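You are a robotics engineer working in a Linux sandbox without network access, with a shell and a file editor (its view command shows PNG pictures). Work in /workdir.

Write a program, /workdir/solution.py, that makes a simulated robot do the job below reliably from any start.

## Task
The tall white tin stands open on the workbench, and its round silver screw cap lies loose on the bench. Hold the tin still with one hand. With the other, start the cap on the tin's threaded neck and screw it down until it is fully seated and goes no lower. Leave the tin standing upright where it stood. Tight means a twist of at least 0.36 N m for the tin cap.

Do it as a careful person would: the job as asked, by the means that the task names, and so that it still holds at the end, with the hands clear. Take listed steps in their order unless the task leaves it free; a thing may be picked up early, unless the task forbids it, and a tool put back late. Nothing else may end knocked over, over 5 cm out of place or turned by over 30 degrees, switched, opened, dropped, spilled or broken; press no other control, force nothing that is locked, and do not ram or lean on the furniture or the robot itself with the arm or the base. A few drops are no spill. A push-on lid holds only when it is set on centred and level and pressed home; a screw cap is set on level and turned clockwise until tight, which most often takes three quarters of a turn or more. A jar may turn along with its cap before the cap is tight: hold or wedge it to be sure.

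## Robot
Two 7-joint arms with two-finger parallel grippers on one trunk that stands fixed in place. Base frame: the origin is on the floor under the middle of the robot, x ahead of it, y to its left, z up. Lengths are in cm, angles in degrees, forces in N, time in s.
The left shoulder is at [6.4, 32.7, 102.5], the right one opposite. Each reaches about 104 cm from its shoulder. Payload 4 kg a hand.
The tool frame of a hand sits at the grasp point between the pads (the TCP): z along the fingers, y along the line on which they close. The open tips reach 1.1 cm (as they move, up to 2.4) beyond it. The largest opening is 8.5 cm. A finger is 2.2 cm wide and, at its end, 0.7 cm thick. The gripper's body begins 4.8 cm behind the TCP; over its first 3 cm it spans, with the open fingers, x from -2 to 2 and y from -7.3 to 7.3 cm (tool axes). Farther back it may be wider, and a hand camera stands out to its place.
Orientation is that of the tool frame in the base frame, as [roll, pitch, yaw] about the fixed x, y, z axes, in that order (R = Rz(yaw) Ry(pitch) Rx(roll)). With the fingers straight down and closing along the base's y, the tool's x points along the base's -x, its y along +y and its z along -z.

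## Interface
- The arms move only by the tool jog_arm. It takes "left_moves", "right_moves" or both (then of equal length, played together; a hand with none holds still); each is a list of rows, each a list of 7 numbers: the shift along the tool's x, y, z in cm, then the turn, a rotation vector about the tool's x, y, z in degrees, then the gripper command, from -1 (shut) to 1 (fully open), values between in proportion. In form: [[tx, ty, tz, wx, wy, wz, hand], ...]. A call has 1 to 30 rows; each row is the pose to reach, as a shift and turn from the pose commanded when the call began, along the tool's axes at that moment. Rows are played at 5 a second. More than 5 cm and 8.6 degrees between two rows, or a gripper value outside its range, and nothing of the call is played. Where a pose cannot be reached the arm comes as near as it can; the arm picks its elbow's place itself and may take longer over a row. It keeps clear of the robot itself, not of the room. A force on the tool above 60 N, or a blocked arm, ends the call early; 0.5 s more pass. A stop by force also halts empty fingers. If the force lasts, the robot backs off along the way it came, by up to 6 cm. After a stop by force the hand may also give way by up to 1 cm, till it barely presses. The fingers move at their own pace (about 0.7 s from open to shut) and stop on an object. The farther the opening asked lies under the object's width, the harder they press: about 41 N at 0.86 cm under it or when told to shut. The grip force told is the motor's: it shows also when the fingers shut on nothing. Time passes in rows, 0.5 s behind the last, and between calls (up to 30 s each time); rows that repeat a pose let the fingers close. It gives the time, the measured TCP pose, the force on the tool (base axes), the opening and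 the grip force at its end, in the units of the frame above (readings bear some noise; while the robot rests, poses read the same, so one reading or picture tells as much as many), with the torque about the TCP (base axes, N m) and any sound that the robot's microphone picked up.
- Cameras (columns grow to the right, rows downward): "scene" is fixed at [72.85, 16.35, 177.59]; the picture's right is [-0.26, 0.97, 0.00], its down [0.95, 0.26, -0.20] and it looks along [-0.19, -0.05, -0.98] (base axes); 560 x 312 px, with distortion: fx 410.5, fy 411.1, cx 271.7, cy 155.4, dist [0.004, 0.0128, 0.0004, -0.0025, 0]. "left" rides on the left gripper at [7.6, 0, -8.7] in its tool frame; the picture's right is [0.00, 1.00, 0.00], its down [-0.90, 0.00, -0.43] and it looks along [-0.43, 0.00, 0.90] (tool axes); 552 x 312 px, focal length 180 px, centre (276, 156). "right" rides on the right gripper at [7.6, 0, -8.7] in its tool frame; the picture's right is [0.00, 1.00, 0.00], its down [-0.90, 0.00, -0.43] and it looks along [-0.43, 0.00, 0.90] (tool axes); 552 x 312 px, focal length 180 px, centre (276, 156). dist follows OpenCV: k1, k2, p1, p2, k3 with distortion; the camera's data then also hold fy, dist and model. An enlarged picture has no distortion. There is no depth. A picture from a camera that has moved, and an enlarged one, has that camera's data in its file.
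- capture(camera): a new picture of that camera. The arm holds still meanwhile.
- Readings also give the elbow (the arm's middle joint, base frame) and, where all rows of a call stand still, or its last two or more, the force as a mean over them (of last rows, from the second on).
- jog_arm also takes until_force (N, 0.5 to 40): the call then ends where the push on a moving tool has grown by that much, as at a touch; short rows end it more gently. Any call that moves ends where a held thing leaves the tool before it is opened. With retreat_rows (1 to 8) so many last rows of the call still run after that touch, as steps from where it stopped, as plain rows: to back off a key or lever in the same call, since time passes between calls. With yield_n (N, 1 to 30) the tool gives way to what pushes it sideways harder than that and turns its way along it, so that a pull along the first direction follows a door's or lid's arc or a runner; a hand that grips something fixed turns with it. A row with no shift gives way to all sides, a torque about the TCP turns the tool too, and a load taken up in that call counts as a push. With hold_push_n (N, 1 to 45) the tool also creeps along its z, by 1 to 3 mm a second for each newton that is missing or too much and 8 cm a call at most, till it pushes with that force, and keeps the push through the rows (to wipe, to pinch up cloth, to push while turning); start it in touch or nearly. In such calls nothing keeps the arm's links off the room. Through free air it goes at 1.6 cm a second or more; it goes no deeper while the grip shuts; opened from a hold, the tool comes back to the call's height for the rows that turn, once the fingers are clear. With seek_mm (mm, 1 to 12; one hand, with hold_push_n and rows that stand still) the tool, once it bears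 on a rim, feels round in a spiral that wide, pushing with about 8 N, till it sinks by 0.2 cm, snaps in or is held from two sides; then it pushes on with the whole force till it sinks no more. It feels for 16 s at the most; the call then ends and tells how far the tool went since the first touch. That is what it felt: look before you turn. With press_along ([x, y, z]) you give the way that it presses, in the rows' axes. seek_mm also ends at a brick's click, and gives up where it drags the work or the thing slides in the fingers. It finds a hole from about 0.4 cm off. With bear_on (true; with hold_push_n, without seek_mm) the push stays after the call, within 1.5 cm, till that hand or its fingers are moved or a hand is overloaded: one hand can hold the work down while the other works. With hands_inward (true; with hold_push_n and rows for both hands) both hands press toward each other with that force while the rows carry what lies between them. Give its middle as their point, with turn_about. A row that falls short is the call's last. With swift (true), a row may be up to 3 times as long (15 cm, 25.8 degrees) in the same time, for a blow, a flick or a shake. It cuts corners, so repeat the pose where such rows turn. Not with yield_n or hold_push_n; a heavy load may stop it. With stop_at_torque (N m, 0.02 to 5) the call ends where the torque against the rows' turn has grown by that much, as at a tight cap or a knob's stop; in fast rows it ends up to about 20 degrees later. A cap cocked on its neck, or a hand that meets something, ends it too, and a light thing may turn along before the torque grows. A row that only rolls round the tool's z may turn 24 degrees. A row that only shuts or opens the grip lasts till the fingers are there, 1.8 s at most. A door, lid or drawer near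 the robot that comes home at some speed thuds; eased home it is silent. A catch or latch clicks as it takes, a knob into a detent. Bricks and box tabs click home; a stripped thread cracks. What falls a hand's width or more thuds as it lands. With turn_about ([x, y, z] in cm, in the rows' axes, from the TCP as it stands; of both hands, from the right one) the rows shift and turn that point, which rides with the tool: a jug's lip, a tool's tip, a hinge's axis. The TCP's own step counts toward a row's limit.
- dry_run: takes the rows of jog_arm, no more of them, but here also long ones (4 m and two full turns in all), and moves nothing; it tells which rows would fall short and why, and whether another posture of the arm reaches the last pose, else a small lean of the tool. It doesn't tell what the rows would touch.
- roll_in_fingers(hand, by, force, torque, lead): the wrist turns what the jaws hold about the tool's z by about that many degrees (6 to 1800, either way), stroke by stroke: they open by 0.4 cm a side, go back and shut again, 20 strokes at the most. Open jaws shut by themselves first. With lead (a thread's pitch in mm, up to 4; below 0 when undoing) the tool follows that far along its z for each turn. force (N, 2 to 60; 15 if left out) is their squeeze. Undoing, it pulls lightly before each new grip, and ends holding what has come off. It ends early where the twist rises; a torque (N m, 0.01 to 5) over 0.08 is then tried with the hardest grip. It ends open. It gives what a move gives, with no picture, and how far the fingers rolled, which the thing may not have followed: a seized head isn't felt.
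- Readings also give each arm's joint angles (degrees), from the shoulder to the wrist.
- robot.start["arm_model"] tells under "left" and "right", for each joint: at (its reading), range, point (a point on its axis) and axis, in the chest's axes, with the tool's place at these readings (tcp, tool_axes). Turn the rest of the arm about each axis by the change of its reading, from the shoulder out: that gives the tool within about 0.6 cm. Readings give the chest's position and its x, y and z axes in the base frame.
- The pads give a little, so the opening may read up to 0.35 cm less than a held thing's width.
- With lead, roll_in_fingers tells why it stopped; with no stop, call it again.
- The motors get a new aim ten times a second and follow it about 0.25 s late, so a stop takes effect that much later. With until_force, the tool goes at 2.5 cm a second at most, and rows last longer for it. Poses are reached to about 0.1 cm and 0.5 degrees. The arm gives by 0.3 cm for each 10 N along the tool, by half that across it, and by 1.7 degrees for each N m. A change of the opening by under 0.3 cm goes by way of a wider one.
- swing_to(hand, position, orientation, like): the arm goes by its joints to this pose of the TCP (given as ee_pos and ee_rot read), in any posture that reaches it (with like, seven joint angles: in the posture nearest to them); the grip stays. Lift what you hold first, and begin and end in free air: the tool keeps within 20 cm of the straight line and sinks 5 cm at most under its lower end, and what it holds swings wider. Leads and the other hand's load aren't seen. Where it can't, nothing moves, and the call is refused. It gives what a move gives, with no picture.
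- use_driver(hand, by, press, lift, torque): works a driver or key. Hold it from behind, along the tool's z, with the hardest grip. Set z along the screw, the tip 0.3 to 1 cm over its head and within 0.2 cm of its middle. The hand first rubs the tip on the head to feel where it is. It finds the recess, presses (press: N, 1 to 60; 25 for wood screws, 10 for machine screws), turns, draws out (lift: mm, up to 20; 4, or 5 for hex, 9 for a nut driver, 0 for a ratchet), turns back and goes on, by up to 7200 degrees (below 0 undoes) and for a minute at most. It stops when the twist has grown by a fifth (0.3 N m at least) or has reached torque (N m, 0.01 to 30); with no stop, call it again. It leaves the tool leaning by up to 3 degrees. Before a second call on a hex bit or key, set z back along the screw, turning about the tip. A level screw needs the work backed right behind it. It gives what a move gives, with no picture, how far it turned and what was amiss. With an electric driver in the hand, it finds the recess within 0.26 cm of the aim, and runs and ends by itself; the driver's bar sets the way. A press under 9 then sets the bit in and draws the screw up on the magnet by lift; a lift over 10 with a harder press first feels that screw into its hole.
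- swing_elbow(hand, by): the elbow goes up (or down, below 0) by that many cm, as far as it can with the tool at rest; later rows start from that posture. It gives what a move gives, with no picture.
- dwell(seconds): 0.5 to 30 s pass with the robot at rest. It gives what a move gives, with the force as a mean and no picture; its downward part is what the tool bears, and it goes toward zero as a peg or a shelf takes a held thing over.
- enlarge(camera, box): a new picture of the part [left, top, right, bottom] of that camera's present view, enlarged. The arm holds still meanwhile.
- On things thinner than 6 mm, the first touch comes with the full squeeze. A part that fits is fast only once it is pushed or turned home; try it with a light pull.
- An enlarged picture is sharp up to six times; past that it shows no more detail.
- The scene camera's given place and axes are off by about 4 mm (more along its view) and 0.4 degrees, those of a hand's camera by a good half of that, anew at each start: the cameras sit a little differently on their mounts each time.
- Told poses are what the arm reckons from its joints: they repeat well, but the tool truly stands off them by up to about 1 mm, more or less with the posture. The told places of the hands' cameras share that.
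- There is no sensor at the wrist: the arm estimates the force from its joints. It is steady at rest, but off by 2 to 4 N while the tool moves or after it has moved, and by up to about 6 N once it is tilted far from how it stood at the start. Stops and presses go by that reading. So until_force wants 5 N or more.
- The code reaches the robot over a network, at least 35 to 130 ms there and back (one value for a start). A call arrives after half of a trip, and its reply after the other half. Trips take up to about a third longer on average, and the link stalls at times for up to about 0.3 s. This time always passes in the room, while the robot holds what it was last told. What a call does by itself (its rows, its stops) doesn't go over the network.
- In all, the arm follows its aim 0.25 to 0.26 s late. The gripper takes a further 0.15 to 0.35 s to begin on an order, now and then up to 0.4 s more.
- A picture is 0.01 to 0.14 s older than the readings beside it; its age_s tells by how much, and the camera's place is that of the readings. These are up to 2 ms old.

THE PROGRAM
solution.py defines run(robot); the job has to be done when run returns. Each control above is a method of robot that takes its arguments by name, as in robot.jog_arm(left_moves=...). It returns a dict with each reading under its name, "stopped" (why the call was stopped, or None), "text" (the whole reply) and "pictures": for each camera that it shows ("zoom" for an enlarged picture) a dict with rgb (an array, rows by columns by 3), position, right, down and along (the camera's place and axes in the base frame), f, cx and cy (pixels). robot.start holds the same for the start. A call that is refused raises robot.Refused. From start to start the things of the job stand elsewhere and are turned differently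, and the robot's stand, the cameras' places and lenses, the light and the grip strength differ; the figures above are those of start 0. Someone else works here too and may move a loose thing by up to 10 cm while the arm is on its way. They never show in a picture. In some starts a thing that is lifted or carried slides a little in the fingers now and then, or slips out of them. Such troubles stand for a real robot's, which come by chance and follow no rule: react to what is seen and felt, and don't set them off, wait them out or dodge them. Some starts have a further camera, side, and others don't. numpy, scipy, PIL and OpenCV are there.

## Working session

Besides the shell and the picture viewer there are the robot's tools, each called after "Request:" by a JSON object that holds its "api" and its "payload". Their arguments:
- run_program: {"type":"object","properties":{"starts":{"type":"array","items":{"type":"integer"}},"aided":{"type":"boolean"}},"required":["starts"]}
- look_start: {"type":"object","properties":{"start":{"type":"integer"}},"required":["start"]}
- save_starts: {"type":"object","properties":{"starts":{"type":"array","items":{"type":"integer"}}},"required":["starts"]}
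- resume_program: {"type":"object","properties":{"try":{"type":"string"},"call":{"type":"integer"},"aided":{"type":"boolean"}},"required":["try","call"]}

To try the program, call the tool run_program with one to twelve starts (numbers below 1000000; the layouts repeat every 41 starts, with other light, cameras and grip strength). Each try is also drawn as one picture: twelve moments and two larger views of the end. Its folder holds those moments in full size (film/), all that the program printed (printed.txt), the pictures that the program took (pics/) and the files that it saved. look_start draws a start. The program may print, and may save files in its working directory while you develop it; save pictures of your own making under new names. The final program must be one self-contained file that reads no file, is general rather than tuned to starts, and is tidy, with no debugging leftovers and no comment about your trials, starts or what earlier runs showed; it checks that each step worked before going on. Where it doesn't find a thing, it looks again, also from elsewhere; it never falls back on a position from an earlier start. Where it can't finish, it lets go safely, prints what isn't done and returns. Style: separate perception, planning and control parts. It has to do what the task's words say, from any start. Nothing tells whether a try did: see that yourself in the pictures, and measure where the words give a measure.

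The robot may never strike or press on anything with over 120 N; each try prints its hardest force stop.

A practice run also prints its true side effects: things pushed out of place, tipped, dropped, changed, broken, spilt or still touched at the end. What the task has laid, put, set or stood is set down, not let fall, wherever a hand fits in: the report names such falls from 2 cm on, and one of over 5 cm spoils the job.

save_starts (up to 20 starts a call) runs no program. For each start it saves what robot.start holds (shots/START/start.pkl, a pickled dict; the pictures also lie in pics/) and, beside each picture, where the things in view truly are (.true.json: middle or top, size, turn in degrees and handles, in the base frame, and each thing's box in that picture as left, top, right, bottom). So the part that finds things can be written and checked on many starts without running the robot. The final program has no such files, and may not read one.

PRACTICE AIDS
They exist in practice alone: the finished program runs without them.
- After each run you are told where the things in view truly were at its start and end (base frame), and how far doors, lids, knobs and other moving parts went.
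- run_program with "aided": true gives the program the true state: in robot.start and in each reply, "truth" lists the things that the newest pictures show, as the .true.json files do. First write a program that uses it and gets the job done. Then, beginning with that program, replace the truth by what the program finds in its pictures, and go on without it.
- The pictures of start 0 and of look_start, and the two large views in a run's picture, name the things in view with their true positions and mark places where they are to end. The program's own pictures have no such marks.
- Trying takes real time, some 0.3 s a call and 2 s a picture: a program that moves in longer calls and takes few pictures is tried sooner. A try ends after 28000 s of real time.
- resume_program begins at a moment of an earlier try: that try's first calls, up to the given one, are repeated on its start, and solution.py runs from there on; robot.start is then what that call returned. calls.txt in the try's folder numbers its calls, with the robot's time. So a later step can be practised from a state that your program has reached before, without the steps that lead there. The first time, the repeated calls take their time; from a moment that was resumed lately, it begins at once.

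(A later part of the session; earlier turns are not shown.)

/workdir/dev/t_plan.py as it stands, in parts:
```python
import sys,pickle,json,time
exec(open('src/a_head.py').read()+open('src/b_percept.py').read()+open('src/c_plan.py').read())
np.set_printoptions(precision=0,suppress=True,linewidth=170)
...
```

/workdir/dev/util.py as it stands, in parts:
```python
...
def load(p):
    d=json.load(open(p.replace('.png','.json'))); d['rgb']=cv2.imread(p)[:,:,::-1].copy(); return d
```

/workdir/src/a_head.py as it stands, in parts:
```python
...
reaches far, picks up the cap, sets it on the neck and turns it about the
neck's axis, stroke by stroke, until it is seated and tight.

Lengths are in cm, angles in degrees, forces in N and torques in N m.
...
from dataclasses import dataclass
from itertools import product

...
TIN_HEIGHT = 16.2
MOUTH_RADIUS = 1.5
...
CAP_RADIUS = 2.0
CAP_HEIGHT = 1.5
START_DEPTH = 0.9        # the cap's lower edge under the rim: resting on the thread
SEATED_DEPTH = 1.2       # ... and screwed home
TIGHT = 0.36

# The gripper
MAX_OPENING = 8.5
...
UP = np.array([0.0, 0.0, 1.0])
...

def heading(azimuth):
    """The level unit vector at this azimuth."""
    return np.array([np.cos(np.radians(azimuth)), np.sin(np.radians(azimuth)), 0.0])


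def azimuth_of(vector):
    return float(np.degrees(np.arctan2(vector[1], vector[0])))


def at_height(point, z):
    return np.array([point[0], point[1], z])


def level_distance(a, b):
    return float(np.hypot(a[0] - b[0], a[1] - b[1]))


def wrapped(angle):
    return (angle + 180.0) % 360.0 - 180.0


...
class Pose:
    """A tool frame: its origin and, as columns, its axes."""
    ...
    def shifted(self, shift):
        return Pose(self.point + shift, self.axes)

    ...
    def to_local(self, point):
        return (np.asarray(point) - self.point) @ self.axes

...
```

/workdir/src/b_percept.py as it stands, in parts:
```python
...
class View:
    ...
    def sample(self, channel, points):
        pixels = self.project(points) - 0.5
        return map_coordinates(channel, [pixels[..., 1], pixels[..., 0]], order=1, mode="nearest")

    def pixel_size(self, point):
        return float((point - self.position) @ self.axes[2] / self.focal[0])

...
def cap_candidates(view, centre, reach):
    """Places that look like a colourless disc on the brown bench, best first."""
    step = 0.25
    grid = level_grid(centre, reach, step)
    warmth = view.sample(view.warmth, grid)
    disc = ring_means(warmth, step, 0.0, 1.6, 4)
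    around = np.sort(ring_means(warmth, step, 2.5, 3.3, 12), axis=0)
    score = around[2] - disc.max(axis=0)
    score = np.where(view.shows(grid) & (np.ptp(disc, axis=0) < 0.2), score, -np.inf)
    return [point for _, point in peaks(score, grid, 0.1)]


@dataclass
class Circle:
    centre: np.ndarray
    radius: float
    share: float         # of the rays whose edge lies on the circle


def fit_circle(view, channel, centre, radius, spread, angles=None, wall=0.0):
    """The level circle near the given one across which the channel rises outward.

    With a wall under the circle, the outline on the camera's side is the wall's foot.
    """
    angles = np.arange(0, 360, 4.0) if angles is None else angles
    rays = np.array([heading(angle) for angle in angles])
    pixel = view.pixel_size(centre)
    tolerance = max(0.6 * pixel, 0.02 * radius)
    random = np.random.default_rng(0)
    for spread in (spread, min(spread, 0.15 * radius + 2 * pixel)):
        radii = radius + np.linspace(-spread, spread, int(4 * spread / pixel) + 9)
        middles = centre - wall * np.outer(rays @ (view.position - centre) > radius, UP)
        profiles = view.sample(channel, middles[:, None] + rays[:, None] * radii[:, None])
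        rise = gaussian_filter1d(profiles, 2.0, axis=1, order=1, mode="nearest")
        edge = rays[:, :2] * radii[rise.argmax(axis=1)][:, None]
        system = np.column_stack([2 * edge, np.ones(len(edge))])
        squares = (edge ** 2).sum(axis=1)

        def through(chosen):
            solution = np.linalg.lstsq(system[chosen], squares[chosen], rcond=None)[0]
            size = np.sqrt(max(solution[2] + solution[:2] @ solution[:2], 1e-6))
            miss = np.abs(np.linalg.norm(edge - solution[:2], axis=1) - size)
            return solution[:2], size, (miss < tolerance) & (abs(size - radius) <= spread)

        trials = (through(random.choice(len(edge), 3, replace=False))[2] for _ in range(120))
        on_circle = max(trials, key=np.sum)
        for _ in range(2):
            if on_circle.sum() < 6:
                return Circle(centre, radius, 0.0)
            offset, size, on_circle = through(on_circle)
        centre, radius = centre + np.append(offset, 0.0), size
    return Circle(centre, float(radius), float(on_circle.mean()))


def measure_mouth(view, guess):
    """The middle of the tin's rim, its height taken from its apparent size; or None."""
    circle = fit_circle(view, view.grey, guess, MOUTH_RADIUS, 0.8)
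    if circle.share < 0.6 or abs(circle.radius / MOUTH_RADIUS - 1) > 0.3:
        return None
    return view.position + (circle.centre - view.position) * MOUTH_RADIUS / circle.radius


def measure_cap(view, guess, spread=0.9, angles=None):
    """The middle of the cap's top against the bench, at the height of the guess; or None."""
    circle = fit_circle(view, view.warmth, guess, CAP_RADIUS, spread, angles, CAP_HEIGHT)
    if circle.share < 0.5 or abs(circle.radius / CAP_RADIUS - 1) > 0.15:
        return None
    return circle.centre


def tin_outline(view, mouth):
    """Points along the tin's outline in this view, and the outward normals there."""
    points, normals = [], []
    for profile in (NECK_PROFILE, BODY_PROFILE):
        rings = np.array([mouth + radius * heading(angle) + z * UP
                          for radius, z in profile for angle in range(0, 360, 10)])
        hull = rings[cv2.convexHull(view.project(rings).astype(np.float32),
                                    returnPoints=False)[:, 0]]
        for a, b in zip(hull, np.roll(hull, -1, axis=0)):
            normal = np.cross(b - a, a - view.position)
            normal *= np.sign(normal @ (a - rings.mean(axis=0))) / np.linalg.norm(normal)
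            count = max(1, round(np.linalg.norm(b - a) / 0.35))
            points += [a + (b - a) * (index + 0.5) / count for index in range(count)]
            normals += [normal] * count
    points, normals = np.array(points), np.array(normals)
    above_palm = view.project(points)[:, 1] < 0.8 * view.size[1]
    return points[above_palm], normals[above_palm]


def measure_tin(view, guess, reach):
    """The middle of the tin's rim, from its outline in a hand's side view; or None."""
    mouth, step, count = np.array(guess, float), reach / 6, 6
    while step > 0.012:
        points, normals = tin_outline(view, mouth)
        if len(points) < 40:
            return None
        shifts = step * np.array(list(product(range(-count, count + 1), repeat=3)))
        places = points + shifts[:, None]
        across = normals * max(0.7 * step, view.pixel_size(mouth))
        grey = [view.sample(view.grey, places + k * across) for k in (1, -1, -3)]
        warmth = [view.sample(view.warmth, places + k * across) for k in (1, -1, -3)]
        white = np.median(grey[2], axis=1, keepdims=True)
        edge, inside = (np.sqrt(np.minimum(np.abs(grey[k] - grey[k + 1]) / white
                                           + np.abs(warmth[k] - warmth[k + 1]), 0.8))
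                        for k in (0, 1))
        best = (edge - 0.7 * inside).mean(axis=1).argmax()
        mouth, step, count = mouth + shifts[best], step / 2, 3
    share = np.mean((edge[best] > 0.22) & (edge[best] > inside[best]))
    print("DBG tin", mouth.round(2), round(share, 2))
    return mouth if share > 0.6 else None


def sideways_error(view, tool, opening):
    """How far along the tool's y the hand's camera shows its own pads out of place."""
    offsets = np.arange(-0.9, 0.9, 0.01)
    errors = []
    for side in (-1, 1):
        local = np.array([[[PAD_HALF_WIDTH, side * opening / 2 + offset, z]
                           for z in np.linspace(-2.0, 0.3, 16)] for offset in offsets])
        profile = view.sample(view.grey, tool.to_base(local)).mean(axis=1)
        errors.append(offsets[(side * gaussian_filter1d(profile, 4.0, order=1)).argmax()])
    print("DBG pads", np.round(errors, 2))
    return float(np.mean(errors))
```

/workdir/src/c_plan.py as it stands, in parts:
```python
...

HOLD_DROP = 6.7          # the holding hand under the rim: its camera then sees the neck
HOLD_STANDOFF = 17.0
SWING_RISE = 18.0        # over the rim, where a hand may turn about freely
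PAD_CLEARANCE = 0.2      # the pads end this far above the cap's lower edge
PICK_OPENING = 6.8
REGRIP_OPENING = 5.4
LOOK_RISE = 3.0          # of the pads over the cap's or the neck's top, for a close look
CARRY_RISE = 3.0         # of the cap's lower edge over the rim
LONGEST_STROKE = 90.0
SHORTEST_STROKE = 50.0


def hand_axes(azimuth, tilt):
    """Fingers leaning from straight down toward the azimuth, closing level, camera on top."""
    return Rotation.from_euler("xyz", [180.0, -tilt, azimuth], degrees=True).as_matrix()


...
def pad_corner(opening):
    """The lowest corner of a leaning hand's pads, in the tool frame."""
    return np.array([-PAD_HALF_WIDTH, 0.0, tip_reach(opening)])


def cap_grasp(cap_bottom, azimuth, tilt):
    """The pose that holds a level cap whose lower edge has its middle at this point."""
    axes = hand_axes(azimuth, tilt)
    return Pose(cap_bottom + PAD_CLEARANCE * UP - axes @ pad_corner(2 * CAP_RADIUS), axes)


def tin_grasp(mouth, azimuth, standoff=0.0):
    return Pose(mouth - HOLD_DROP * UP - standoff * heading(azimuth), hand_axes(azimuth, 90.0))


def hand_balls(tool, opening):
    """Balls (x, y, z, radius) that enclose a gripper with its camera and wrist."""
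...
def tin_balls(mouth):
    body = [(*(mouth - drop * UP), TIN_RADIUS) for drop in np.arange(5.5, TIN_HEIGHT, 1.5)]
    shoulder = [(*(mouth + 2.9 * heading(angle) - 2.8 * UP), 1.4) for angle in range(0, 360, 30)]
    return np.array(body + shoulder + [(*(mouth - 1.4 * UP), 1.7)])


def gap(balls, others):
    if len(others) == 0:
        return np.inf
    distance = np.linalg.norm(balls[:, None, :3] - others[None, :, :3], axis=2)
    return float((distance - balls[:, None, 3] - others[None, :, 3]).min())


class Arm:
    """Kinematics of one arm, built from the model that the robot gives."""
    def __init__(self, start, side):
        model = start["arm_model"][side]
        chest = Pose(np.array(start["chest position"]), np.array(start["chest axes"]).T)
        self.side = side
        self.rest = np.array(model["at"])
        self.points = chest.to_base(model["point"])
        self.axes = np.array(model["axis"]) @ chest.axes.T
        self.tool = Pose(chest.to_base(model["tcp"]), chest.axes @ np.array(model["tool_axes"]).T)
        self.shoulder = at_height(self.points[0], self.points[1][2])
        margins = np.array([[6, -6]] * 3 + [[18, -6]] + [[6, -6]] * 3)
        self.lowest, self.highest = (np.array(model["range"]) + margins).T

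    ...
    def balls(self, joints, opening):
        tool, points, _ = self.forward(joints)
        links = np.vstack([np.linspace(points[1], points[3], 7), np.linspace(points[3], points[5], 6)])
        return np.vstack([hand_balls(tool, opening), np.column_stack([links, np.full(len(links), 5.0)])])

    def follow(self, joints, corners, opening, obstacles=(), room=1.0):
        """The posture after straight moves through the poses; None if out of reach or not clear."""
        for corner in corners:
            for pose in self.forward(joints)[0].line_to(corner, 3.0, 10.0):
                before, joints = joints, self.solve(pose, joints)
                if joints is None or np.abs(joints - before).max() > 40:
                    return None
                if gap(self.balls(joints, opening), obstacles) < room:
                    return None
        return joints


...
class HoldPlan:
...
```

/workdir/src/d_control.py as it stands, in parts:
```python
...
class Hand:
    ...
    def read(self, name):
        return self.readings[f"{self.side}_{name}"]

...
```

```bash
cd /workdir && cp -r src dev/src_011 && python3 - <<'EOF'
p='src/a_head.py'; s=open(p).read()
s=s.replace('''neck's axis, stroke by stroke, until it is seated and tight.
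''','''neck's axis, stroke by stroke, until it is seated and tight.  The holding
hand's camera watches the neck from the side; the turning hand's camera looks
down on the neck and the bench.
''')
s=s.replace('''CAP_HEIGHT = 1.5
''','''CAP_HEIGHT = 1.5
CAP_BORE = 1.63          # the radius of its open side
''')
s=s.replace('''TIGHT = 0.36
''','''PITCH = 0.4
TIGHT = 0.36
''')
s=s.replace('''def heading(''','''class OutOfReach(Failure):
    """The arms cannot get at a thing in the way that they are placed."""


def heading(''',1)
open(p,'w').write(s)

p='src/b_percept.py'; s=open(p).read()
s=s.replace("around[2] - disc.max","around[3] - disc.max")
s=s.replace('''def fit_circle(view, channel, centre, radius, spread, angles=None, wall=0.0):''','''def fit_circle(view, channel, centre, radius, spread, wall=0.0):''')
s=s.replace('''    angles = np.arange(0, 360, 4.0) if angles is None else angles
    rays = np.array([heading(angle) for angle in angles])
''','''    rays = np.array([heading(angle) for angle in range(0, 360, 4)])
''')
a=s.index('def measure_mouth'); b=s.index('def tin_outline')
s=s[:a]+'''def measure_mouth(view, guess):
    """The tin's mouth as a circle at the height of the guess, or None."""
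    circle = fit_circle(view, view.grey, guess, MOUTH_RADIUS, 0.8)
    return circle if circle.share > 0.5 and abs(circle.radius / MOUTH_RADIUS - 1) < 0.3 else None


def measure_cap(view, guess):
    """The middle of a lying cap's upper side, at the height of the guess; or None."""
    circle = fit_circle(view, view.warmth, guess, CAP_RADIUS, 0.9, CAP_HEIGHT)
    return circle.centre if circle.share > 0.5 and abs(circle.radius / CAP_RADIUS - 1) < 0.15 else None


def is_overturned(view, top):
    """Whether a lying cap shows the ring of its bore, where its closed side is smooth."""
    radii = np.arange(1.0, 1.8, 0.02)
    rays = np.array([heading(angle) for angle in range(0, 360, 2)])
    polar = view.sample(view.light, top + rays[:, None] * radii[:, None])
    polar = gaussian_filter1d(polar, 3.0, axis=0, mode="wrap")
    bend = np.abs(gaussian_filter1d(polar, 1.5, axis=1, order=2, mode="nearest"))
    ring, plain = (np.median(bend[:, np.abs(radii - radius) < 0.1].max(axis=1))
                   for radius in (CAP_BORE, 1.2))
    dbg("ring", ring / plain, ring * 1000)
    return ring > 3.3 * plain


@dataclass
class CapSide:
    """The cap on or over the neck, as a camera beside the tin sees it."""
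    toward: np.ndarray   # the level direction to the camera
    offset: float        # of its lower edge's middle from the neck's axis, to the camera's right
    height: float        # of that middle over the rim
    tilt: float          # about the direction to the camera
    score: float

    @property
    def is_level(self):
        return abs(self.tilt) < 3.5

    @property
    def is_on_thread(self):
        return self.is_level and abs(self.height + START_DEPTH) < 0.2


def measure_cap_side(view, rim):
    """The pose near the rim that best fits the cap's outline and its knurled wall."""
    toward = heading(azimuth_of(view.position - rim))
    frame = np.array([toward, np.cross(UP, toward), UP])
    per_mm = 0.1 / view.pixel_size(rim)
    slopes = np.gradient(cv2.GaussianBlur(view.light, (0, 0), 0.2 * per_mm))
    level_edges, upright_edges = (np.tanh(4 * per_mm * np.abs(slope)) for slope in slopes)
    knurl = cv2.GaussianBlur(upright_edges, (0, 0), 1.2 * per_mm, sigmaY=0.3 * per_mm)
    foot = np.array([CAP_RADIUS * heading(angle) for angle in range(-72, 73, 6)])
    top = foot + (CAP_HEIGHT - 0.08) * UP
    flanks = np.array([CAP_RADIUS * heading(angle) + z * UP
                       for angle in (-80, 80) for z in np.arange(0.1, CAP_HEIGHT - 0.1, 0.15)])
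    sideways = np.outer(np.sign(flanks[:, 1]), [0, 1, 0])

    def seen(channel, local, trials):
        turns = Rotation.from_euler("x", trials[:, 2:], degrees=True).as_matrix()
        middles = np.insert(trials[:, :2], 0, 0.0, axis=1)
        points = np.einsum("nij,kj->nki", turns, local) + middles[:, None]
        return view.sample(channel, rim + points @ frame).mean(axis=1)

    def border(edges, blur, local, outward, trials):
        line = seen(cv2.GaussianBlur(edges, (0, 0), 5 * blur * per_mm), local, trials)
        inside, outside = (seen(knurl, local + way * outward, trials) for way in (-0.2, 0.17))
        return 0.5 * line + inside - outside

    best, step, counts = np.zeros(3), np.array([0.15, 0.1, 3.0]), (7, 15, 9)
    for _ in range(4):
        trials = best + step * np.array(list(product(*[range(-n, n + 1) for n in counts])))
        scores = (border(level_edges, step[1], foot, -UP, trials)
                  + border(level_edges, step[1], top, UP, trials)
                  + 0.7 * border(upright_edges, step[0], flanks, sideways, trials))
        best, step, counts = trials[scores.argmax()], step / 2, (3, 3, 3)
    return CapSide(toward, *map(float, best), float(scores.max()))


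'''+s[b:]
s=s.replace('''def measure_tin(view, guess, reach):
    """The middle of the tin's rim, from its outline in a hand's side view; or None."""''','''def measure_tin(view, guess, reach, least_share):
    """The middle of the tin's rim, from its outline in a hand's side view.

    None unless that share of the outline shows as an edge, within reach of the guess.
    """''')
s=s.replace('''    print("DBG tin", mouth.round(2), round(share, 2))
    return mouth if share > 0.6 else None''','''    dbg("tin", mouth, share)
    return mouth if share > least_share and np.abs(mouth - guess).max() < reach else None''')
s=s.replace('    print("DBG pads", np.round(errors, 2))\n','')
open(p,'w').write(s)

p='src/c_plan.py'; s=open(p).read()
a=s.index('HOLD_DROP'); b=s.index('def hand_axes')
s=s[:a]+'''HOLD_DROP = 6.7          # the holding hand under the rim: its camera then sees the neck
HOLD_STANDOFF = 17.0
SWING_RISE = 18.0        # over the rim, where a hand may turn about freely
PAD_CLEARANCE = 0.2      # the pads end this far above the cap's lower edge
CAP_OPENING = 5.8        # of the fingers round the cap
LOOK_RISE = 3.0          # of the pads over the cap's or the neck's top, for a close look
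CARRY_RISE = 3.0         # of the cap's lower edge over the rim
HOVER_RISE = 0.8         # ... where its seat in the fingers is checked
LONGEST_STROKE = 90.0
SHORTEST_STROKE = 50.0
TILTS = (25.0, 40.0, 50.0, 60.0)


'''+s[b:]
s=s.replace("REGRIP_OPENING","CAP_OPENING").replace("PICK_OPENING","CAP_OPENING")
s=s.replace("[[18, -6]]","[[24, -6]]")
s=s.replace('''        """The posture after straight moves through the poses; None if out of reach or not clear."""
''','''        """The posture after straight moves through the poses; None if out of reach or not clear."""
        if joints is None or any(gap(hand_balls(pose, opening), obstacles) < room for pose in corners):
            return None
''')
a=s.index('@dataclass\nclass TurnPlan'); 
s=s[:a]+'''@dataclass
class TurnPlan:
    tilt: float
    first: float             # the strokes run clockwise, from this azimuth ...
    last: float              # ... down to this one
    side_on: float           # where the holder's camera looks along the line of the grip
    entry: Pose
    posture: np.ndarray

    @property
    def middle(self):
        return (self.first + self.last) / 2


@dataclass
class PickPlan:
    azimuth: float
    tilt: float
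    high: Pose               # at carrying height

    def grasp(self, cap_bottom):
        return cap_grasp(cap_bottom, self.azimuth, self.tilt)

    def above(self, cap_bottom):
        return self.grasp(cap_bottom + (CAP_HEIGHT + LOOK_RISE) * UP)


@dataclass
class TurnOverPlan:
    pick: PickPlan
    rolling: list            # from over the picked cap to just over where it is stood on edge
    toppling: list           # the shut fingers reach over it and draw it down
    unrolling: list
    landing: np.ndarray


def plan_holds(arm, other, mouth):
    """Ways for the arm to grip the tin, coming in from the side away from the other arm."""
    straight = azimuth_of(mouth - arm.shoulder)
    away = np.sign(wrapped(straight - azimuth_of(mouth - other.shoulder)))
    for swing in (25, 35, 15, 45, 5, 60):
        azimuth = straight + away * swing
        low = tin_grasp(mouth, azimuth, HOLD_STANDOFF)
        entry = Pose(at_height(low.point, mouth[2] + SWING_RISE), low.axes)
        posture = arm.posture(entry)
        holding = arm.follow(posture, [low, tin_grasp(mouth, azimuth)], MAX_OPENING)
        if holding is not None:
            yield HoldPlan(azimuth, entry, posture, arm.balls(holding, MAX_OPENING))


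def plan_turn(arm, mouth, tilt, hold):
    """The longest stroke round the neck at this tilt, clear of the holding arm; or None."""
    straight = azimuth_of(mouth - arm.shoulder)
    away = np.sign(wrapped(straight - hold.azimuth))

    def reached(joints, azimuth):
        if abs(wrapped(azimuth - hold.azimuth)) < 35:
            return None
        corners = [cap_grasp(mouth + rise * UP, azimuth, tilt) for rise in (CARRY_RISE, -SEATED_DEPTH)]
        return arm.follow(joints, corners, CAP_OPENING, hold.balls, 0.4)

    for middle in straight + away * np.array([0, 20, 40, -20, 60, 80]):
        above = cap_grasp(mouth + LOOK_RISE * UP, middle, tilt)
        entry = Pose(at_height(above.point - 14 * heading(middle), mouth[2] + SWING_RISE), above.axes)
        posture = arm.posture(entry)
        joints = reached(posture, middle)
        if joints is None:
            continue
        ends, open_ends = {1: (middle, joints), -1: (middle, joints)}, [1, -1]
        while open_ends and ends[1][0] - ends[-1][0] < LONGEST_STROKE - 1:
            way = open_ends.pop(0)
            azimuth = ends[way][0] + 10 * way
            joints = reached(ends[way][1], azimuth)
            if joints is not None:
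                ends[way] = (azimuth, joints)
                open_ends.append(way)
        first, last = ends[1][0], ends[-1][0]
        if first - last > SHORTEST_STROKE - 1:
            square = middle + wrapped(hold.azimuth + 90 * away - middle)
            return TurnPlan(tilt, first, last, np.clip(square, last + 10, first - 10), entry, posture)
    return None


def plan_picks(arm, joints, cap_bottom, mouth, hold, tilts):
    """Ways to the cap that stay clear of the tin and its holder, each with its last posture."""
    obstacles = np.vstack([tin_balls(mouth), hold.balls])
    straight = azimuth_of(cap_bottom - arm.shoulder)
    swings = sorted(range(-120, 121, 15), key=abs)
    for room, tilt, swing, pull in product((1.5, 0.3), tilts, swings, (0.0, 6.0)):
        high = at_height(cap_bottom - pull * heading(straight), mouth[2] + CARRY_RISE)
        pick = PickPlan(straight + swing, tilt, cap_grasp(high, straight + swing, tilt))
        down = [pick.above(cap_bottom), pick.grasp(cap_bottom)]
        if gap(hand_balls(down[1], CAP_OPENING), obstacles) > room:
            over = arm.follow(joints, [pick.high], CAP_OPENING, obstacles, 0.3)
            grasping = arm.follow(over, down, CAP_OPENING, obstacles, room)
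            if grasping is not None:
                yield pick, grasping


def plan_fetch(arm, joints, cap_bottom, mouth, hold, turn):
    """A pick after which the cap can be carried level on to the neck; or None."""
    tilts = sorted(TILTS, key=lambda tilt: abs(tilt - turn.tilt))
    for pick, grasping in plan_picks(arm, joints, cap_bottom, mouth, hold, tilts):
        onto = [cap_grasp(mouth + rise * UP, turn.side_on, pick.tilt) for rise in (CARRY_RISE, -SEATED_DEPTH)]
        if arm.follow(grasping, [pick.high] + onto, 2 * CAP_RADIUS, hold.balls, 0.4) is not None:
            return pick
    return None


def turn_over_moves(pick, cap_bottom, landing, azimuth, way, lift):
    """The moves that stand an overturned cap on edge and topple it on to its open side.

    Half a roll of the leaning hand turns the cap by the sum of the tilts before and after it.
    """
    grasp = pick.grasp(cap_bottom)
    middle = grasp.to_local(cap_bottom + CAP_HEIGHT / 2 * UP)
    ahead = heading(azimuth)
    stand = landing + (CAP_RADIUS + CAP_HEIGHT / 2) * ahead

    def rolled(part, height):
        axes = hand_axes(azimuth + (1 - part) * wrapped(pick.azimuth - azimuth),
                         pick.tilt + part * (90 - 2 * pick.tilt))
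        axes = axes @ Rotation.from_euler("z", 180 * way * part, degrees=True).as_matrix()
        return Pose(stand + height * UP - axes @ middle, axes)

    axes = rolled(1, 0.0).axes
    tip = axes @ (pad_corner(0.0) * [-1, 1, 1])
    toppling = [Pose(stand + along * ahead + z * UP - tip, axes)
                for along, z in ((0.0, 6.0), (2.8, 5.5), (2.8, 2.8), (-2.0, 3.8))]
    rolling = ([grasp.shifted(lift * UP), rolled(0, lift), rolled(0.5, 6.0), rolled(1, 5.0),
                rolled(1, CAP_RADIUS + 0.8)])
    return TurnOverPlan(pick, rolling, toppling, [rolled(part, 9.0) for part in (1, 0.5, 0)], landing)


def plan_turn_over(arm, joints, cap_bottom, landing, mouth, hold):
    """How to turn the cap over so that it lands near a known free place; or None."""
    obstacles = np.vstack([tin_balls(mouth), hold.balls])
    outward = heading(azimuth_of(landing - mouth))
    straight = azimuth_of(landing - arm.shoulder)
    picks = islice(plan_picks(arm, joints, cap_bottom, mouth, hold, (50.0, 60.0)), 3)
    for (pick, grasping), lift, out, swing in product(
            picks, (6.0, TIN_HEIGHT + CARRY_RISE + 1), (0.0, 4.0), (20, -20, 40, -40)):
        plan = turn_over_moves(pick, cap_bottom, landing + out * outward, straight + swing,
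                               np.sign(swing), lift)
        standing = arm.follow(grasping, plan.rolling, CAP_OPENING, obstacles, 0.3)
        toppled = arm.follow(standing, plan.toppling, CAP_OPENING, obstacles)
        if toppled is not None and max(abs(standing[6]), abs(toppled[6])) < 160:
            return plan
    return None


def plan_job(arms, mouth, cap_bottom):
    """Which arm holds and which turns, and how: (holder, turner, hold plan, turn plan)."""
    def nearer_to_cap(arm):
        return level_distance(arm.shoulder, cap_bottom) - level_distance(arm.shoulder, mouth)

    for turner, holder in permutations(sorted(arms, key=nearer_to_cap)):
        near = level_distance(turner.shoulder, mouth) < 52
        for hold, tilt in product(plan_holds(holder, turner, mouth), TILTS if near else TILTS[1:]):
            turn = plan_turn(turner, mouth, tilt, hold)
            if turn and plan_fetch(turner, turn.posture, cap_bottom, mouth, hold, turn):
                return holder.side, turner.side, hold, turn
    raise OutOfReach("the arms cannot reach both the tin and the cap")


def lookout(arm, turn_out):
    """A pose high ahead of the shoulder, turned outward, from which the camera sees the bench."""
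    azimuth = turn_out * np.sign(arm.shoulder[1])
    return Pose(arm.shoulder + 42 * heading(azimuth) + 16 * UP, hand_axes(azimuth, 15.0))


'''
open(p,'w').write(s)
p='src/a_head.py'; s=open(p).read()
s=s.replace("from itertools import product","from itertools import islice, permutations, product")
open(p,'w').write(s)
EOF
cat > dev/t_plan2.py <<'EOF'
import sys,json,pickle,time,glob
def dbg(*a): pass
exec(''.join(open('/workdir/src/'+f).read() for f in ('a_head.py','b_percept.py','c_plan.py')))
def setup(k):
    st=pickle.load(open(f'/workdir/shots/{k}/start.pkl','rb')); arms=[Arm(st,s) for s in('left','right')]
    T={}
    for f in glob.glob(f'/workdir/shots/{k}/**/*.true.json',recursive=True):
        d=json.load(open(f)); d=d if isinstance(d,list) else d.get('things',d)
        for t in d: T[t['name']]=t
    t=T['mould release tin']; mouth=np.array(t['centre'])+8.1*UP
    cap=at_height(np.array(T['tin cap']['centre']),78.0) if 'tin cap' in T else at_height(mouth,78)+np.array([10.96,-11.66,0])
    return arms,mouth,cap
if __name__=='__main__':
  seen=set()
  for k in range(40):
    arms,mouth,cap=setup(k)
    key=tuple(np.round(mouth[:2]).tolist())
    if key in seen: continue
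    seen.add(key)
    t=time.time(); h,tu,hold,turn=plan_job(arms,mouth,cap); arm=[a for a in arms if a.side==tu][0]; t1=time.time()-t
    pick=plan_fetch(arm,turn.posture,cap,mouth,hold,turn); t=time.time()
    fl=plan_turn_over(arm,turn.posture,cap,cap,mouth,hold)
    print(k,key,tu,'hold %.0f tilt %.0f %.0f..%.0f side %.0f | pick %.0f %.0f pull %.0f | %.1fs'%(hold.azimuth,turn.tilt,turn.first,turn.last,turn.side_on,pick.azimuth,pick.tilt,level_distance(pick.high.point,pick.grasp(cap).point),t1),
      'flip',fl and (round(fl.pick.azimuth),fl.pick.tilt,round(azimuth_of(fl.rolling[-1].axes[:,2])),round(level_distance(fl.landing,cap)),round(fl.rolling[0].point[2])),'%.1fs'%(time.time()-t),flush=True)
EOF
python3 dev/t_plan2.py
```

```text
0 (71.0, 13.0) right hold -42 tilt 40 85..-5 side 48 | pick 24 40 pull 0 | 0.3s flip (24, 50.0, 44, 0, 87) 0.1s
1 (68.0, 10.0) right hold -46 tilt 40 85..-5 side 44 | pick 23 40 pull 0 | 0.3s flip (23, 50.0, 43, 0, 87) 0.1s
3 (71.0, -8.0) right hold -57 tilt 40 71..-19 side 33 | pick 10 40 pull 0 | 0.2s flip (10, 50.0, 30, 0, 87) 0.1s
4 (71.0, 6.0) right hold -48 tilt 40 81..-9 side 42 | pick 20 40 pull 0 | 0.2s flip (20, 50.0, 40, 0, 87) 0.1s
5 (50.0, -36.0) right hold -83 tilt 25 46..-44 side 7 | pick -24 25 pull 0 | 0.3s flip (21, 50.0, -4, 0, 87) 0.2s
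6 (68.0, 2.0) right hold -51 tilt 40 80..-10 side 39 | pick 18 40 pull 0 | 0.3s flip (18, 50.0, 38, 0, 87) 0.1s
10 (78.0, 6.0) right hold -46 tilt 40 68..-2 side 44 | pick 18 40 pull 0 | 0.2s flip None 1.1s
12 (68.0, 17.0) right hold -40 tilt 40 89..-1 side 50 | pick 28 40 pull 0 | 0.3s flip (28, 50.0, 48, 0, 87) 0.1s
13 (71.0, -1.0) right hold -53 tilt 40 76..-14 side 37 | pick 15 40 pull 0 | 0.2s flip (15, 50.0, 35, 0, 87) 0.1s
15 (44.0, -41.0) right hold -88 tilt 25 38..-52 side 2 | pick -32 25 pull 0 | 0.3s flip (13, 50.0, 8, 0, 87) 0.2s
16 (64.0, 6.0) right hold -50 tilt 40 84..-6 side 40 | pick 22 40 pull 0 | 0.3s flip (22, 50.0, 42, 0, 87) 0.1s
23 (75.0, -5.0) right hold -54 tilt 40 72..-18 side 36 | pick 12 40 pull 0 | 0.2s flip (12, 50.0, 32, 0, 87) 0.1s
24 (75.0, 17.0) right hold -38 tilt 40 66..6 side 52 | pick 26 40 pull 0 | 0.3s flip None 1.2s
25 (75.0, 2.0) right hold -49 tilt 40 77..-13 side 41 | pick 17 40 pull 0 | 0.2s flip (17, 50.0, 37, 0, 87) 0.1s
26 (64.0, 13.0) right hold -54 tilt 40 88..-2 side 36 | pick 27 40 pull 0 | 0.3s flip (27, 50.0, 47, 0, 87) 0.1s
38 (64.0, -1.0) right hold -55 tilt 40 79..-11 side 35 | pick 16 40 pull 0 | 0.5s flip (16, 50.0, 36, 0, 87) 0.1s
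```

```bash
cd /workdir && cat src/a_head.py && cat src/b_percept.py
```

```text
"""Screw the loose cap onto the tall tin.

One hand grips the tin's body from the side.  The other, leaning so that it
reaches far, picks up the cap, sets it on the neck and turns it about the
neck's axis, stroke by stroke, until it is seated and tight.  The holding
hand's camera watches the neck from the side; the turning hand's camera looks
down on the neck and the bench.

Lengths are in cm, angles in degrees, forces in N and torques in N m.
"""
from dataclasses import dataclass
from itertools import islice, permutations, product

import cv2
import numpy as np
from scipy.ndimage import gaussian_filter1d, map_coordinates
from scipy.spatial.transform import Rotation

# The things of the job
TIN_RADIUS = 4.2
TIN_HEIGHT = 16.2
MOUTH_RADIUS = 1.5
NECK_PROFILE = ((1.55, 0.0), (1.55, -1.4))          # (radius, height over the rim)
BODY_PROFILE = ((3.3, -1.55), (TIN_RADIUS, -2.3), (TIN_RADIUS, -TIN_HEIGHT))
CAP_RADIUS = 2.0
CAP_HEIGHT = 1.5
CAP_BORE = 1.63          # the radius of its open side
START_DEPTH = 0.9        # the cap's lower edge under the rim: resting on the thread
SEATED_DEPTH = 1.2       # ... and screwed home
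PITCH = 0.4
TIGHT = 0.36

# The gripper
MAX_OPENING = 8.5
PAD_HALF_WIDTH = 1.1

UP = np.array([0.0, 0.0, 1.0])


class Failure(Exception):
    """A step did not work; the message says what was seen."""


class OutOfReach(Failure):
    """The arms cannot get at a thing in the way that they are placed."""


def heading(azimuth):
    """The level unit vector at this azimuth."""
    return np.array([np.cos(np.radians(azimuth)), np.sin(np.radians(azimuth)), 0.0])


def azimuth_of(vector):
    return float(np.degrees(np.arctan2(vector[1], vector[0])))


def at_height(point, z):
    return np.array([point[0], point[1], z])


def level_distance(a, b):
    return float(np.hypot(a[0] - b[0], a[1] - b[1]))


def wrapped(angle):
    return (angle + 180.0) % 360.0 - 180.0


@dataclass
class Pose:
    """A tool frame: its origin and, as columns, its axes."""
    point: np.ndarray
    axes: np.ndarray

    def shifted(self, shift):
        return Pose(self.point + shift, self.axes)

    def to_base(self, local):
        return self.point + np.asarray(local) @ self.axes.T

    def to_local(self, point):
        return (np.asarray(point) - self.point) @ self.axes

    def turned(self, pivot, axis, angle):
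        turn = Rotation.from_rotvec(np.asarray(axis) * angle, degrees=True).as_matrix()
        return Pose(pivot + turn @ (self.point - pivot), turn @ self.axes)

    def step_to(self, other):
        """Shift and rotation vector, in this frame, that lead to the other."""
        turn = Rotation.from_matrix(self.axes.T @ other.axes).as_rotvec(degrees=True)
        return self.to_local(other.point), turn

    def line_to(self, other, step, turn_step):
        """Evenly spaced poses up to the other, no farther apart than given."""
        shift, turn = self.step_to(other)
        count = int(np.ceil(max(np.linalg.norm(shift) / step, np.linalg.norm(turn) / turn_step, 1)))
        return [Pose(self.to_base(shift * part),
                     self.axes @ Rotation.from_rotvec(turn * part, degrees=True).as_matrix())
                for part in np.arange(1, count + 1) / count]


# ============================================================== perception

class View:
    """A picture with its camera, to be sampled at points of the room."""

    def __init__(self, picture):
        rgb = cv2.GaussianBlur(picture["rgb"].astype(np.float32), (0, 0), 0.7) + 6.0
        self.grey = rgb.mean(axis=2)
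        self.light = np.log(self.grey)
        self.warmth = np.log(rgb[..., 0] / rgb[..., 2])
        self.size = np.array(rgb.shape[1::-1])
        self.position = np.array(picture["position"], float)
        self.axes = np.array([picture[name] for name in ("right", "down", "along")], float)
        self.focal = np.array([picture["f"], picture.get("fy", picture["f"])])
        self.centre = np.array([picture["cx"], picture["cy"]])
        self.distortion = picture.get("dist", np.zeros(5))

    def project(self, points):
        local = (np.asarray(points) - self.position) @ self.axes.T
        depth = np.maximum(local[..., 2], 1e-3)
        x, y = np.clip(local[..., 0] / depth, -3, 3), np.clip(local[..., 1] / depth, -3, 3)
        k1, k2, p1, p2, k3 = self.distortion
        r2 = x * x + y * y
        near = np.minimum(r2, 1.5)
        gain = 1 + near * (k1 + near * (k2 + near * k3))
        bent = np.stack([x * gain + 2 * p1 * x * y + p2 * (r2 + 2 * x * x),
                         y * gain + 2 * p2 * x * y + p1 * (r2 + 2 * y * y)], axis=-1)
        return bent * self.focal + self.centre

    def shows(self, points):
        pixels = self.project(points)
        return np.all((pixels >= 0) & (pixels <= self.size), axis=-1)

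    def sample(self, channel, points):
        pixels = self.project(points) - 0.5
        return map_coordinates(channel, [pixels[..., 1], pixels[..., 0]], order=1, mode="nearest")

    def pixel_size(self, point):
        return float((point - self.position) @ self.axes[2] / self.focal[0])

    def along_ray(self, point, z):
        """Where the line of sight through the point is at the height z."""
        ray = point - self.position
        return self.position + ray * (z - self.position[2]) / ray[2]

    def box_around(self, point, radius):
        """The part of the picture to enlarge for a ball, or None if it is out of view."""
        if not self.shows(point):
            return None
        half = self.size * np.clip(radius / self.pixel_size(point) / self.size[1], 1 / 12, 1 / 2)
        middle = np.clip(self.project(point), half, self.size - half)
        return [int(round(value)) for value in (*(middle - half), *(middle + half))]


def ring_means(image, step, inner, outer, sectors=1):
    """For every pixel of a plan view, the means over the sectors of a ring round it."""
    reach = int(np.ceil(outer / step))
    x, y = np.mgrid[-reach:reach + 1, -reach:reach + 1] * step
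    ring = (np.hypot(x, y) >= inner) & (np.hypot(x, y) <= outer)
    sector = np.floor(np.arctan2(y, x) / (2 * np.pi) * sectors) % sectors
    kernels = [(ring & (sector == index)).astype(np.float32) for index in range(sectors)]
    return np.array([cv2.filter2D(image, -1, kernel / kernel.sum()) for kernel in kernels])


def level_grid(centre, reach, step):
    offsets = np.arange(-reach, reach + step / 2, step)
    x, y = np.meshgrid(offsets, offsets, indexing="ij")
    return centre + np.stack([x, y, np.zeros_like(x)], axis=-1)


def peaks(score, grid, least, count=3, apart=4.0):
    """The best separate maxima of a score map as (score, point)."""
    score, found = score.copy(), []
    while len(found) < count and score.max() > least:
        index = np.unravel_index(score.argmax(), score.shape)
        found.append((float(score[index]), grid[index]))
        score[np.linalg.norm(grid - grid[index], axis=-1) < apart] = -np.inf
    return found


def tin_candidates(view, centre, reach):
    """Places that look like a dark mouth in a round pale shoulder, best first."""
    step, found = 0.3, []
    for rise in (-12.0, 0.0, 12.0):
        grid = level_grid(centre + rise * UP, reach, step)
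        light, warmth = view.sample(view.light, grid), view.sample(view.warmth, grid)
        mouth = ring_means(light, step, 0.0, 1.1)[0]
        shoulder = ring_means(light, step, 2.1, 3.5, 8)
        around = ring_means(light, step, 5.0, 6.2, 8)
        tint = ring_means(warmth, step, 2.1, 3.5, 8)
        score = np.minimum(shoulder.min(axis=0) - mouth,
                           2 * np.sort(shoulder - around, axis=0)[2]) - 2 * np.ptp(tint, axis=0)
        found += peaks(np.where(view.shows(grid), score, -np.inf), grid, 0.2)
    return [point for _, point in sorted(found, key=lambda item: -item[0])]


def cap_candidates(view, centre, reach):
    """Places that look like a colourless disc on the brown bench, best first."""
    step = 0.25
    grid = level_grid(centre, reach, step)
    warmth = view.sample(view.warmth, grid)
    disc = ring_means(warmth, step, 0.0, 1.6, 4)
    around = np.sort(ring_means(warmth, step, 2.5, 3.3, 12), axis=0)
    score = around[3] - disc.max(axis=0)
    score = np.where(view.shows(grid) & (np.ptp(disc, axis=0) < 0.2), score, -np.inf)
    return [point for _, point in peaks(score, grid, 0.1)]


@dataclass
class Circle:
    centre: np.ndarray
    radius: float
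    share: float         # of the rays whose edge lies on the circle


def fit_circle(view, channel, centre, radius, spread, wall=0.0):
    """The level circle near the given one across which the channel rises outward.

    With a wall under the circle, the outline on the camera's side is the wall's foot.
    """
    rays = np.array([heading(angle) for angle in range(0, 360, 4)])
    pixel = view.pixel_size(centre)
    tolerance = max(0.6 * pixel, 0.02 * radius)
    random = np.random.default_rng(0)
    for spread in (spread, min(spread, 0.15 * radius + 2 * pixel)):
        radii = radius + np.linspace(-spread, spread, int(4 * spread / pixel) + 9)
        middles = centre - wall * np.outer(rays @ (view.position - centre) > radius, UP)
        profiles = view.sample(channel, middles[:, None] + rays[:, None] * radii[:, None])
        rise = gaussian_filter1d(profiles, 2.0, axis=1, order=1, mode="nearest")
        edge = rays[:, :2] * radii[rise.argmax(axis=1)][:, None]
        system = np.column_stack([2 * edge, np.ones(len(edge))])
        squares = (edge ** 2).sum(axis=1)

        def through(chosen):
            solution = np.linalg.lstsq(system[chosen], squares[chosen], rcond=None)[0]
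            size = np.sqrt(max(solution[2] + solution[:2] @ solution[:2], 1e-6))
            miss = np.abs(np.linalg.norm(edge - solution[:2], axis=1) - size)
            return solution[:2], size, (miss < tolerance) & (abs(size - radius) <= spread)

        trials = (through(random.choice(len(edge), 3, replace=False))[2] for _ in range(120))
        on_circle = max(trials, key=np.sum)
        for _ in range(2):
            if on_circle.sum() < 6:
                return Circle(centre, radius, 0.0)
            offset, size, on_circle = through(on_circle)
        centre, radius = centre + np.append(offset, 0.0), size
    return Circle(centre, float(radius), float(on_circle.mean()))


def measure_mouth(view, guess):
    """The tin's mouth as a circle at the height of the guess, or None."""
    circle = fit_circle(view, view.grey, guess, MOUTH_RADIUS, 0.8)
    return circle if circle.share > 0.5 and abs(circle.radius / MOUTH_RADIUS - 1) < 0.3 else None


def measure_cap(view, guess):
    """The middle of a lying cap's upper side, at the height of the guess; or None."""
    circle = fit_circle(view, view.warmth, guess, CAP_RADIUS, 0.9, CAP_HEIGHT)
    return circle.centre if circle.share > 0.5 and abs(circle.radius / CAP_RADIUS - 1) < 0.15 else None


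def is_overturned(view, top):
    """Whether a lying cap shows the ring of its bore, where its closed side is smooth."""
    radii = np.arange(1.0, 1.8, 0.02)
    rays = np.array([heading(angle) for angle in range(0, 360, 2)])
    polar = view.sample(view.light, top + rays[:, None] * radii[:, None])
    polar = gaussian_filter1d(polar, 3.0, axis=0, mode="wrap")
    bend = np.abs(gaussian_filter1d(polar, 1.5, axis=1, order=2, mode="nearest"))
    ring, plain = (np.median(bend[:, np.abs(radii - radius) < 0.1].max(axis=1))
                   for radius in (CAP_BORE, 1.2))
    dbg("ring", ring / plain, ring * 1000)
    return ring > 3.3 * plain


@dataclass
class CapSide:
    """The cap on or over the neck, as a camera beside the tin sees it."""
    toward: np.ndarray   # the level direction to the camera
    offset: float        # of its lower edge's middle from the neck's axis, to the camera's right
    height: float        # of that middle over the rim
    tilt: float          # about the direction to the camera
    score: float

    @property
    def is_level(self):
        return abs(self.tilt) < 3.5

    @property
    def is_on_thread(self):
        return self.is_level and abs(self.height + START_DEPTH) < 0.2


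def measure_cap_side(view, rim):
    """The pose near the rim that best fits the cap's outline and its knurled wall."""
    toward = heading(azimuth_of(view.position - rim))
    frame = np.array([toward, np.cross(UP, toward), UP])
    per_mm = 0.1 / view.pixel_size(rim)
    slopes = np.gradient(cv2.GaussianBlur(view.light, (0, 0), 0.2 * per_mm))
    level_edges, upright_edges = (np.tanh(4 * per_mm * np.abs(slope)) for slope in slopes)
    knurl = cv2.GaussianBlur(upright_edges, (0, 0), 1.2 * per_mm, sigmaY=0.3 * per_mm)
    foot = np.array([CAP_RADIUS * heading(angle) for angle in range(-72, 73, 6)])
    top = foot + (CAP_HEIGHT - 0.08) * UP
    flanks = np.array([CAP_RADIUS * heading(angle) + z * UP
                       for angle in (-80, 80) for z in np.arange(0.1, CAP_HEIGHT - 0.1, 0.15)])
    sideways = np.outer(np.sign(flanks[:, 1]), [0, 1, 0])

    def seen(channel, local, trials):
        turns = Rotation.from_euler("x", trials[:, 2:], degrees=True).as_matrix()
        middles = np.insert(trials[:, :2], 0, 0.0, axis=1)
        points = np.einsum("nij,kj->nki", turns, local) + middles[:, None]
        return view.sample(channel, rim + points @ frame).mean(axis=1)

    def border(edges, blur, local, outward, trials):
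        line = seen(cv2.GaussianBlur(edges, (0, 0), 5 * blur * per_mm), local, trials)
        inside, outside = (seen(knurl, local + way * outward, trials) for way in (-0.2, 0.17))
        return 0.5 * line + inside - outside

    best, step, counts = np.zeros(3), np.array([0.15, 0.1, 3.0]), (7, 15, 9)
    for _ in range(4):
        trials = best + step * np.array(list(product(*[range(-n, n + 1) for n in counts])))
        scores = (border(level_edges, step[1], foot, -UP, trials)
                  + border(level_edges, step[1], top, UP, trials)
                  + 0.7 * border(upright_edges, step[0], flanks, sideways, trials))
        best, step, counts = trials[scores.argmax()], step / 2, (3, 3, 3)
    return CapSide(toward, *map(float, best), float(scores.max()))


def tin_outline(view, mouth):
    """Points along the tin's outline in this view, and the outward normals there."""
    points, normals = [], []
    for profile in (NECK_PROFILE, BODY_PROFILE):
        rings = np.array([mouth + radius * heading(angle) + z * UP
                          for radius, z in profile for angle in range(0, 360, 10)])
        hull = rings[cv2.convexHull(view.project(rings).astype(np.float32),
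                                    returnPoints=False)[:, 0]]
        for a, b in zip(hull, np.roll(hull, -1, axis=0)):
            normal = np.cross(b - a, a - view.position)
            normal *= np.sign(normal @ (a - rings.mean(axis=0))) / np.linalg.norm(normal)
            count = max(1, round(np.linalg.norm(b - a) / 0.35))
            points += [a + (b - a) * (index + 0.5) / count for index in range(count)]
            normals += [normal] * count
    points, normals = np.array(points), np.array(normals)
    above_palm = view.project(points)[:, 1] < 0.8 * view.size[1]
    return points[above_palm], normals[above_palm]


def measure_tin(view, guess, reach, least_share):
    """The middle of the tin's rim, from its outline in a hand's side view.

    None unless that share of the outline shows as an edge, within reach of the guess.
    """
    mouth, step, count = np.array(guess, float), reach / 6, 6
    while step > 0.012:
        points, normals = tin_outline(view, mouth)
        if len(points) < 40:
            return None
        shifts = step * np.array(list(product(range(-count, count + 1), repeat=3)))
        places = points + shifts[:, None]
        across = normals * max(0.7 * step, view.pixel_size(mouth))
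        grey = [view.sample(view.grey, places + k * across) for k in (1, -1, -3)]
        warmth = [view.sample(view.warmth, places + k * across) for k in (1, -1, -3)]
        white = np.median(grey[2], axis=1, keepdims=True)
        edge, inside = (np.sqrt(np.minimum(np.abs(grey[k] - grey[k + 1]) / white
                                           + np.abs(warmth[k] - warmth[k + 1]), 0.8))
                        for k in (0, 1))
        best = (edge - 0.7 * inside).mean(axis=1).argmax()
        mouth, step, count = mouth + shifts[best], step / 2, 3
    share = np.mean((edge[best] > 0.22) & (edge[best] > inside[best]))
    dbg("tin", mouth, share)
    return mouth if share > least_share and np.abs(mouth - guess).max() < reach else None


def sideways_error(view, tool, opening):
    """How far along the tool's y the hand's camera shows its own pads out of place."""
    offsets = np.arange(-0.9, 0.9, 0.01)
    errors = []
    for side in (-1, 1):
        local = np.array([[[PAD_HALF_WIDTH, side * opening / 2 + offset, z]
                           for z in np.linspace(-2.0, 0.3, 16)] for offset in offsets])
        profile = view.sample(view.grey, tool.to_base(local)).mean(axis=1)
        errors.append(offsets[(side * gaussian_filter1d(profile, 4.0, order=1)).argmax()])
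    return float(np.mean(errors))
```

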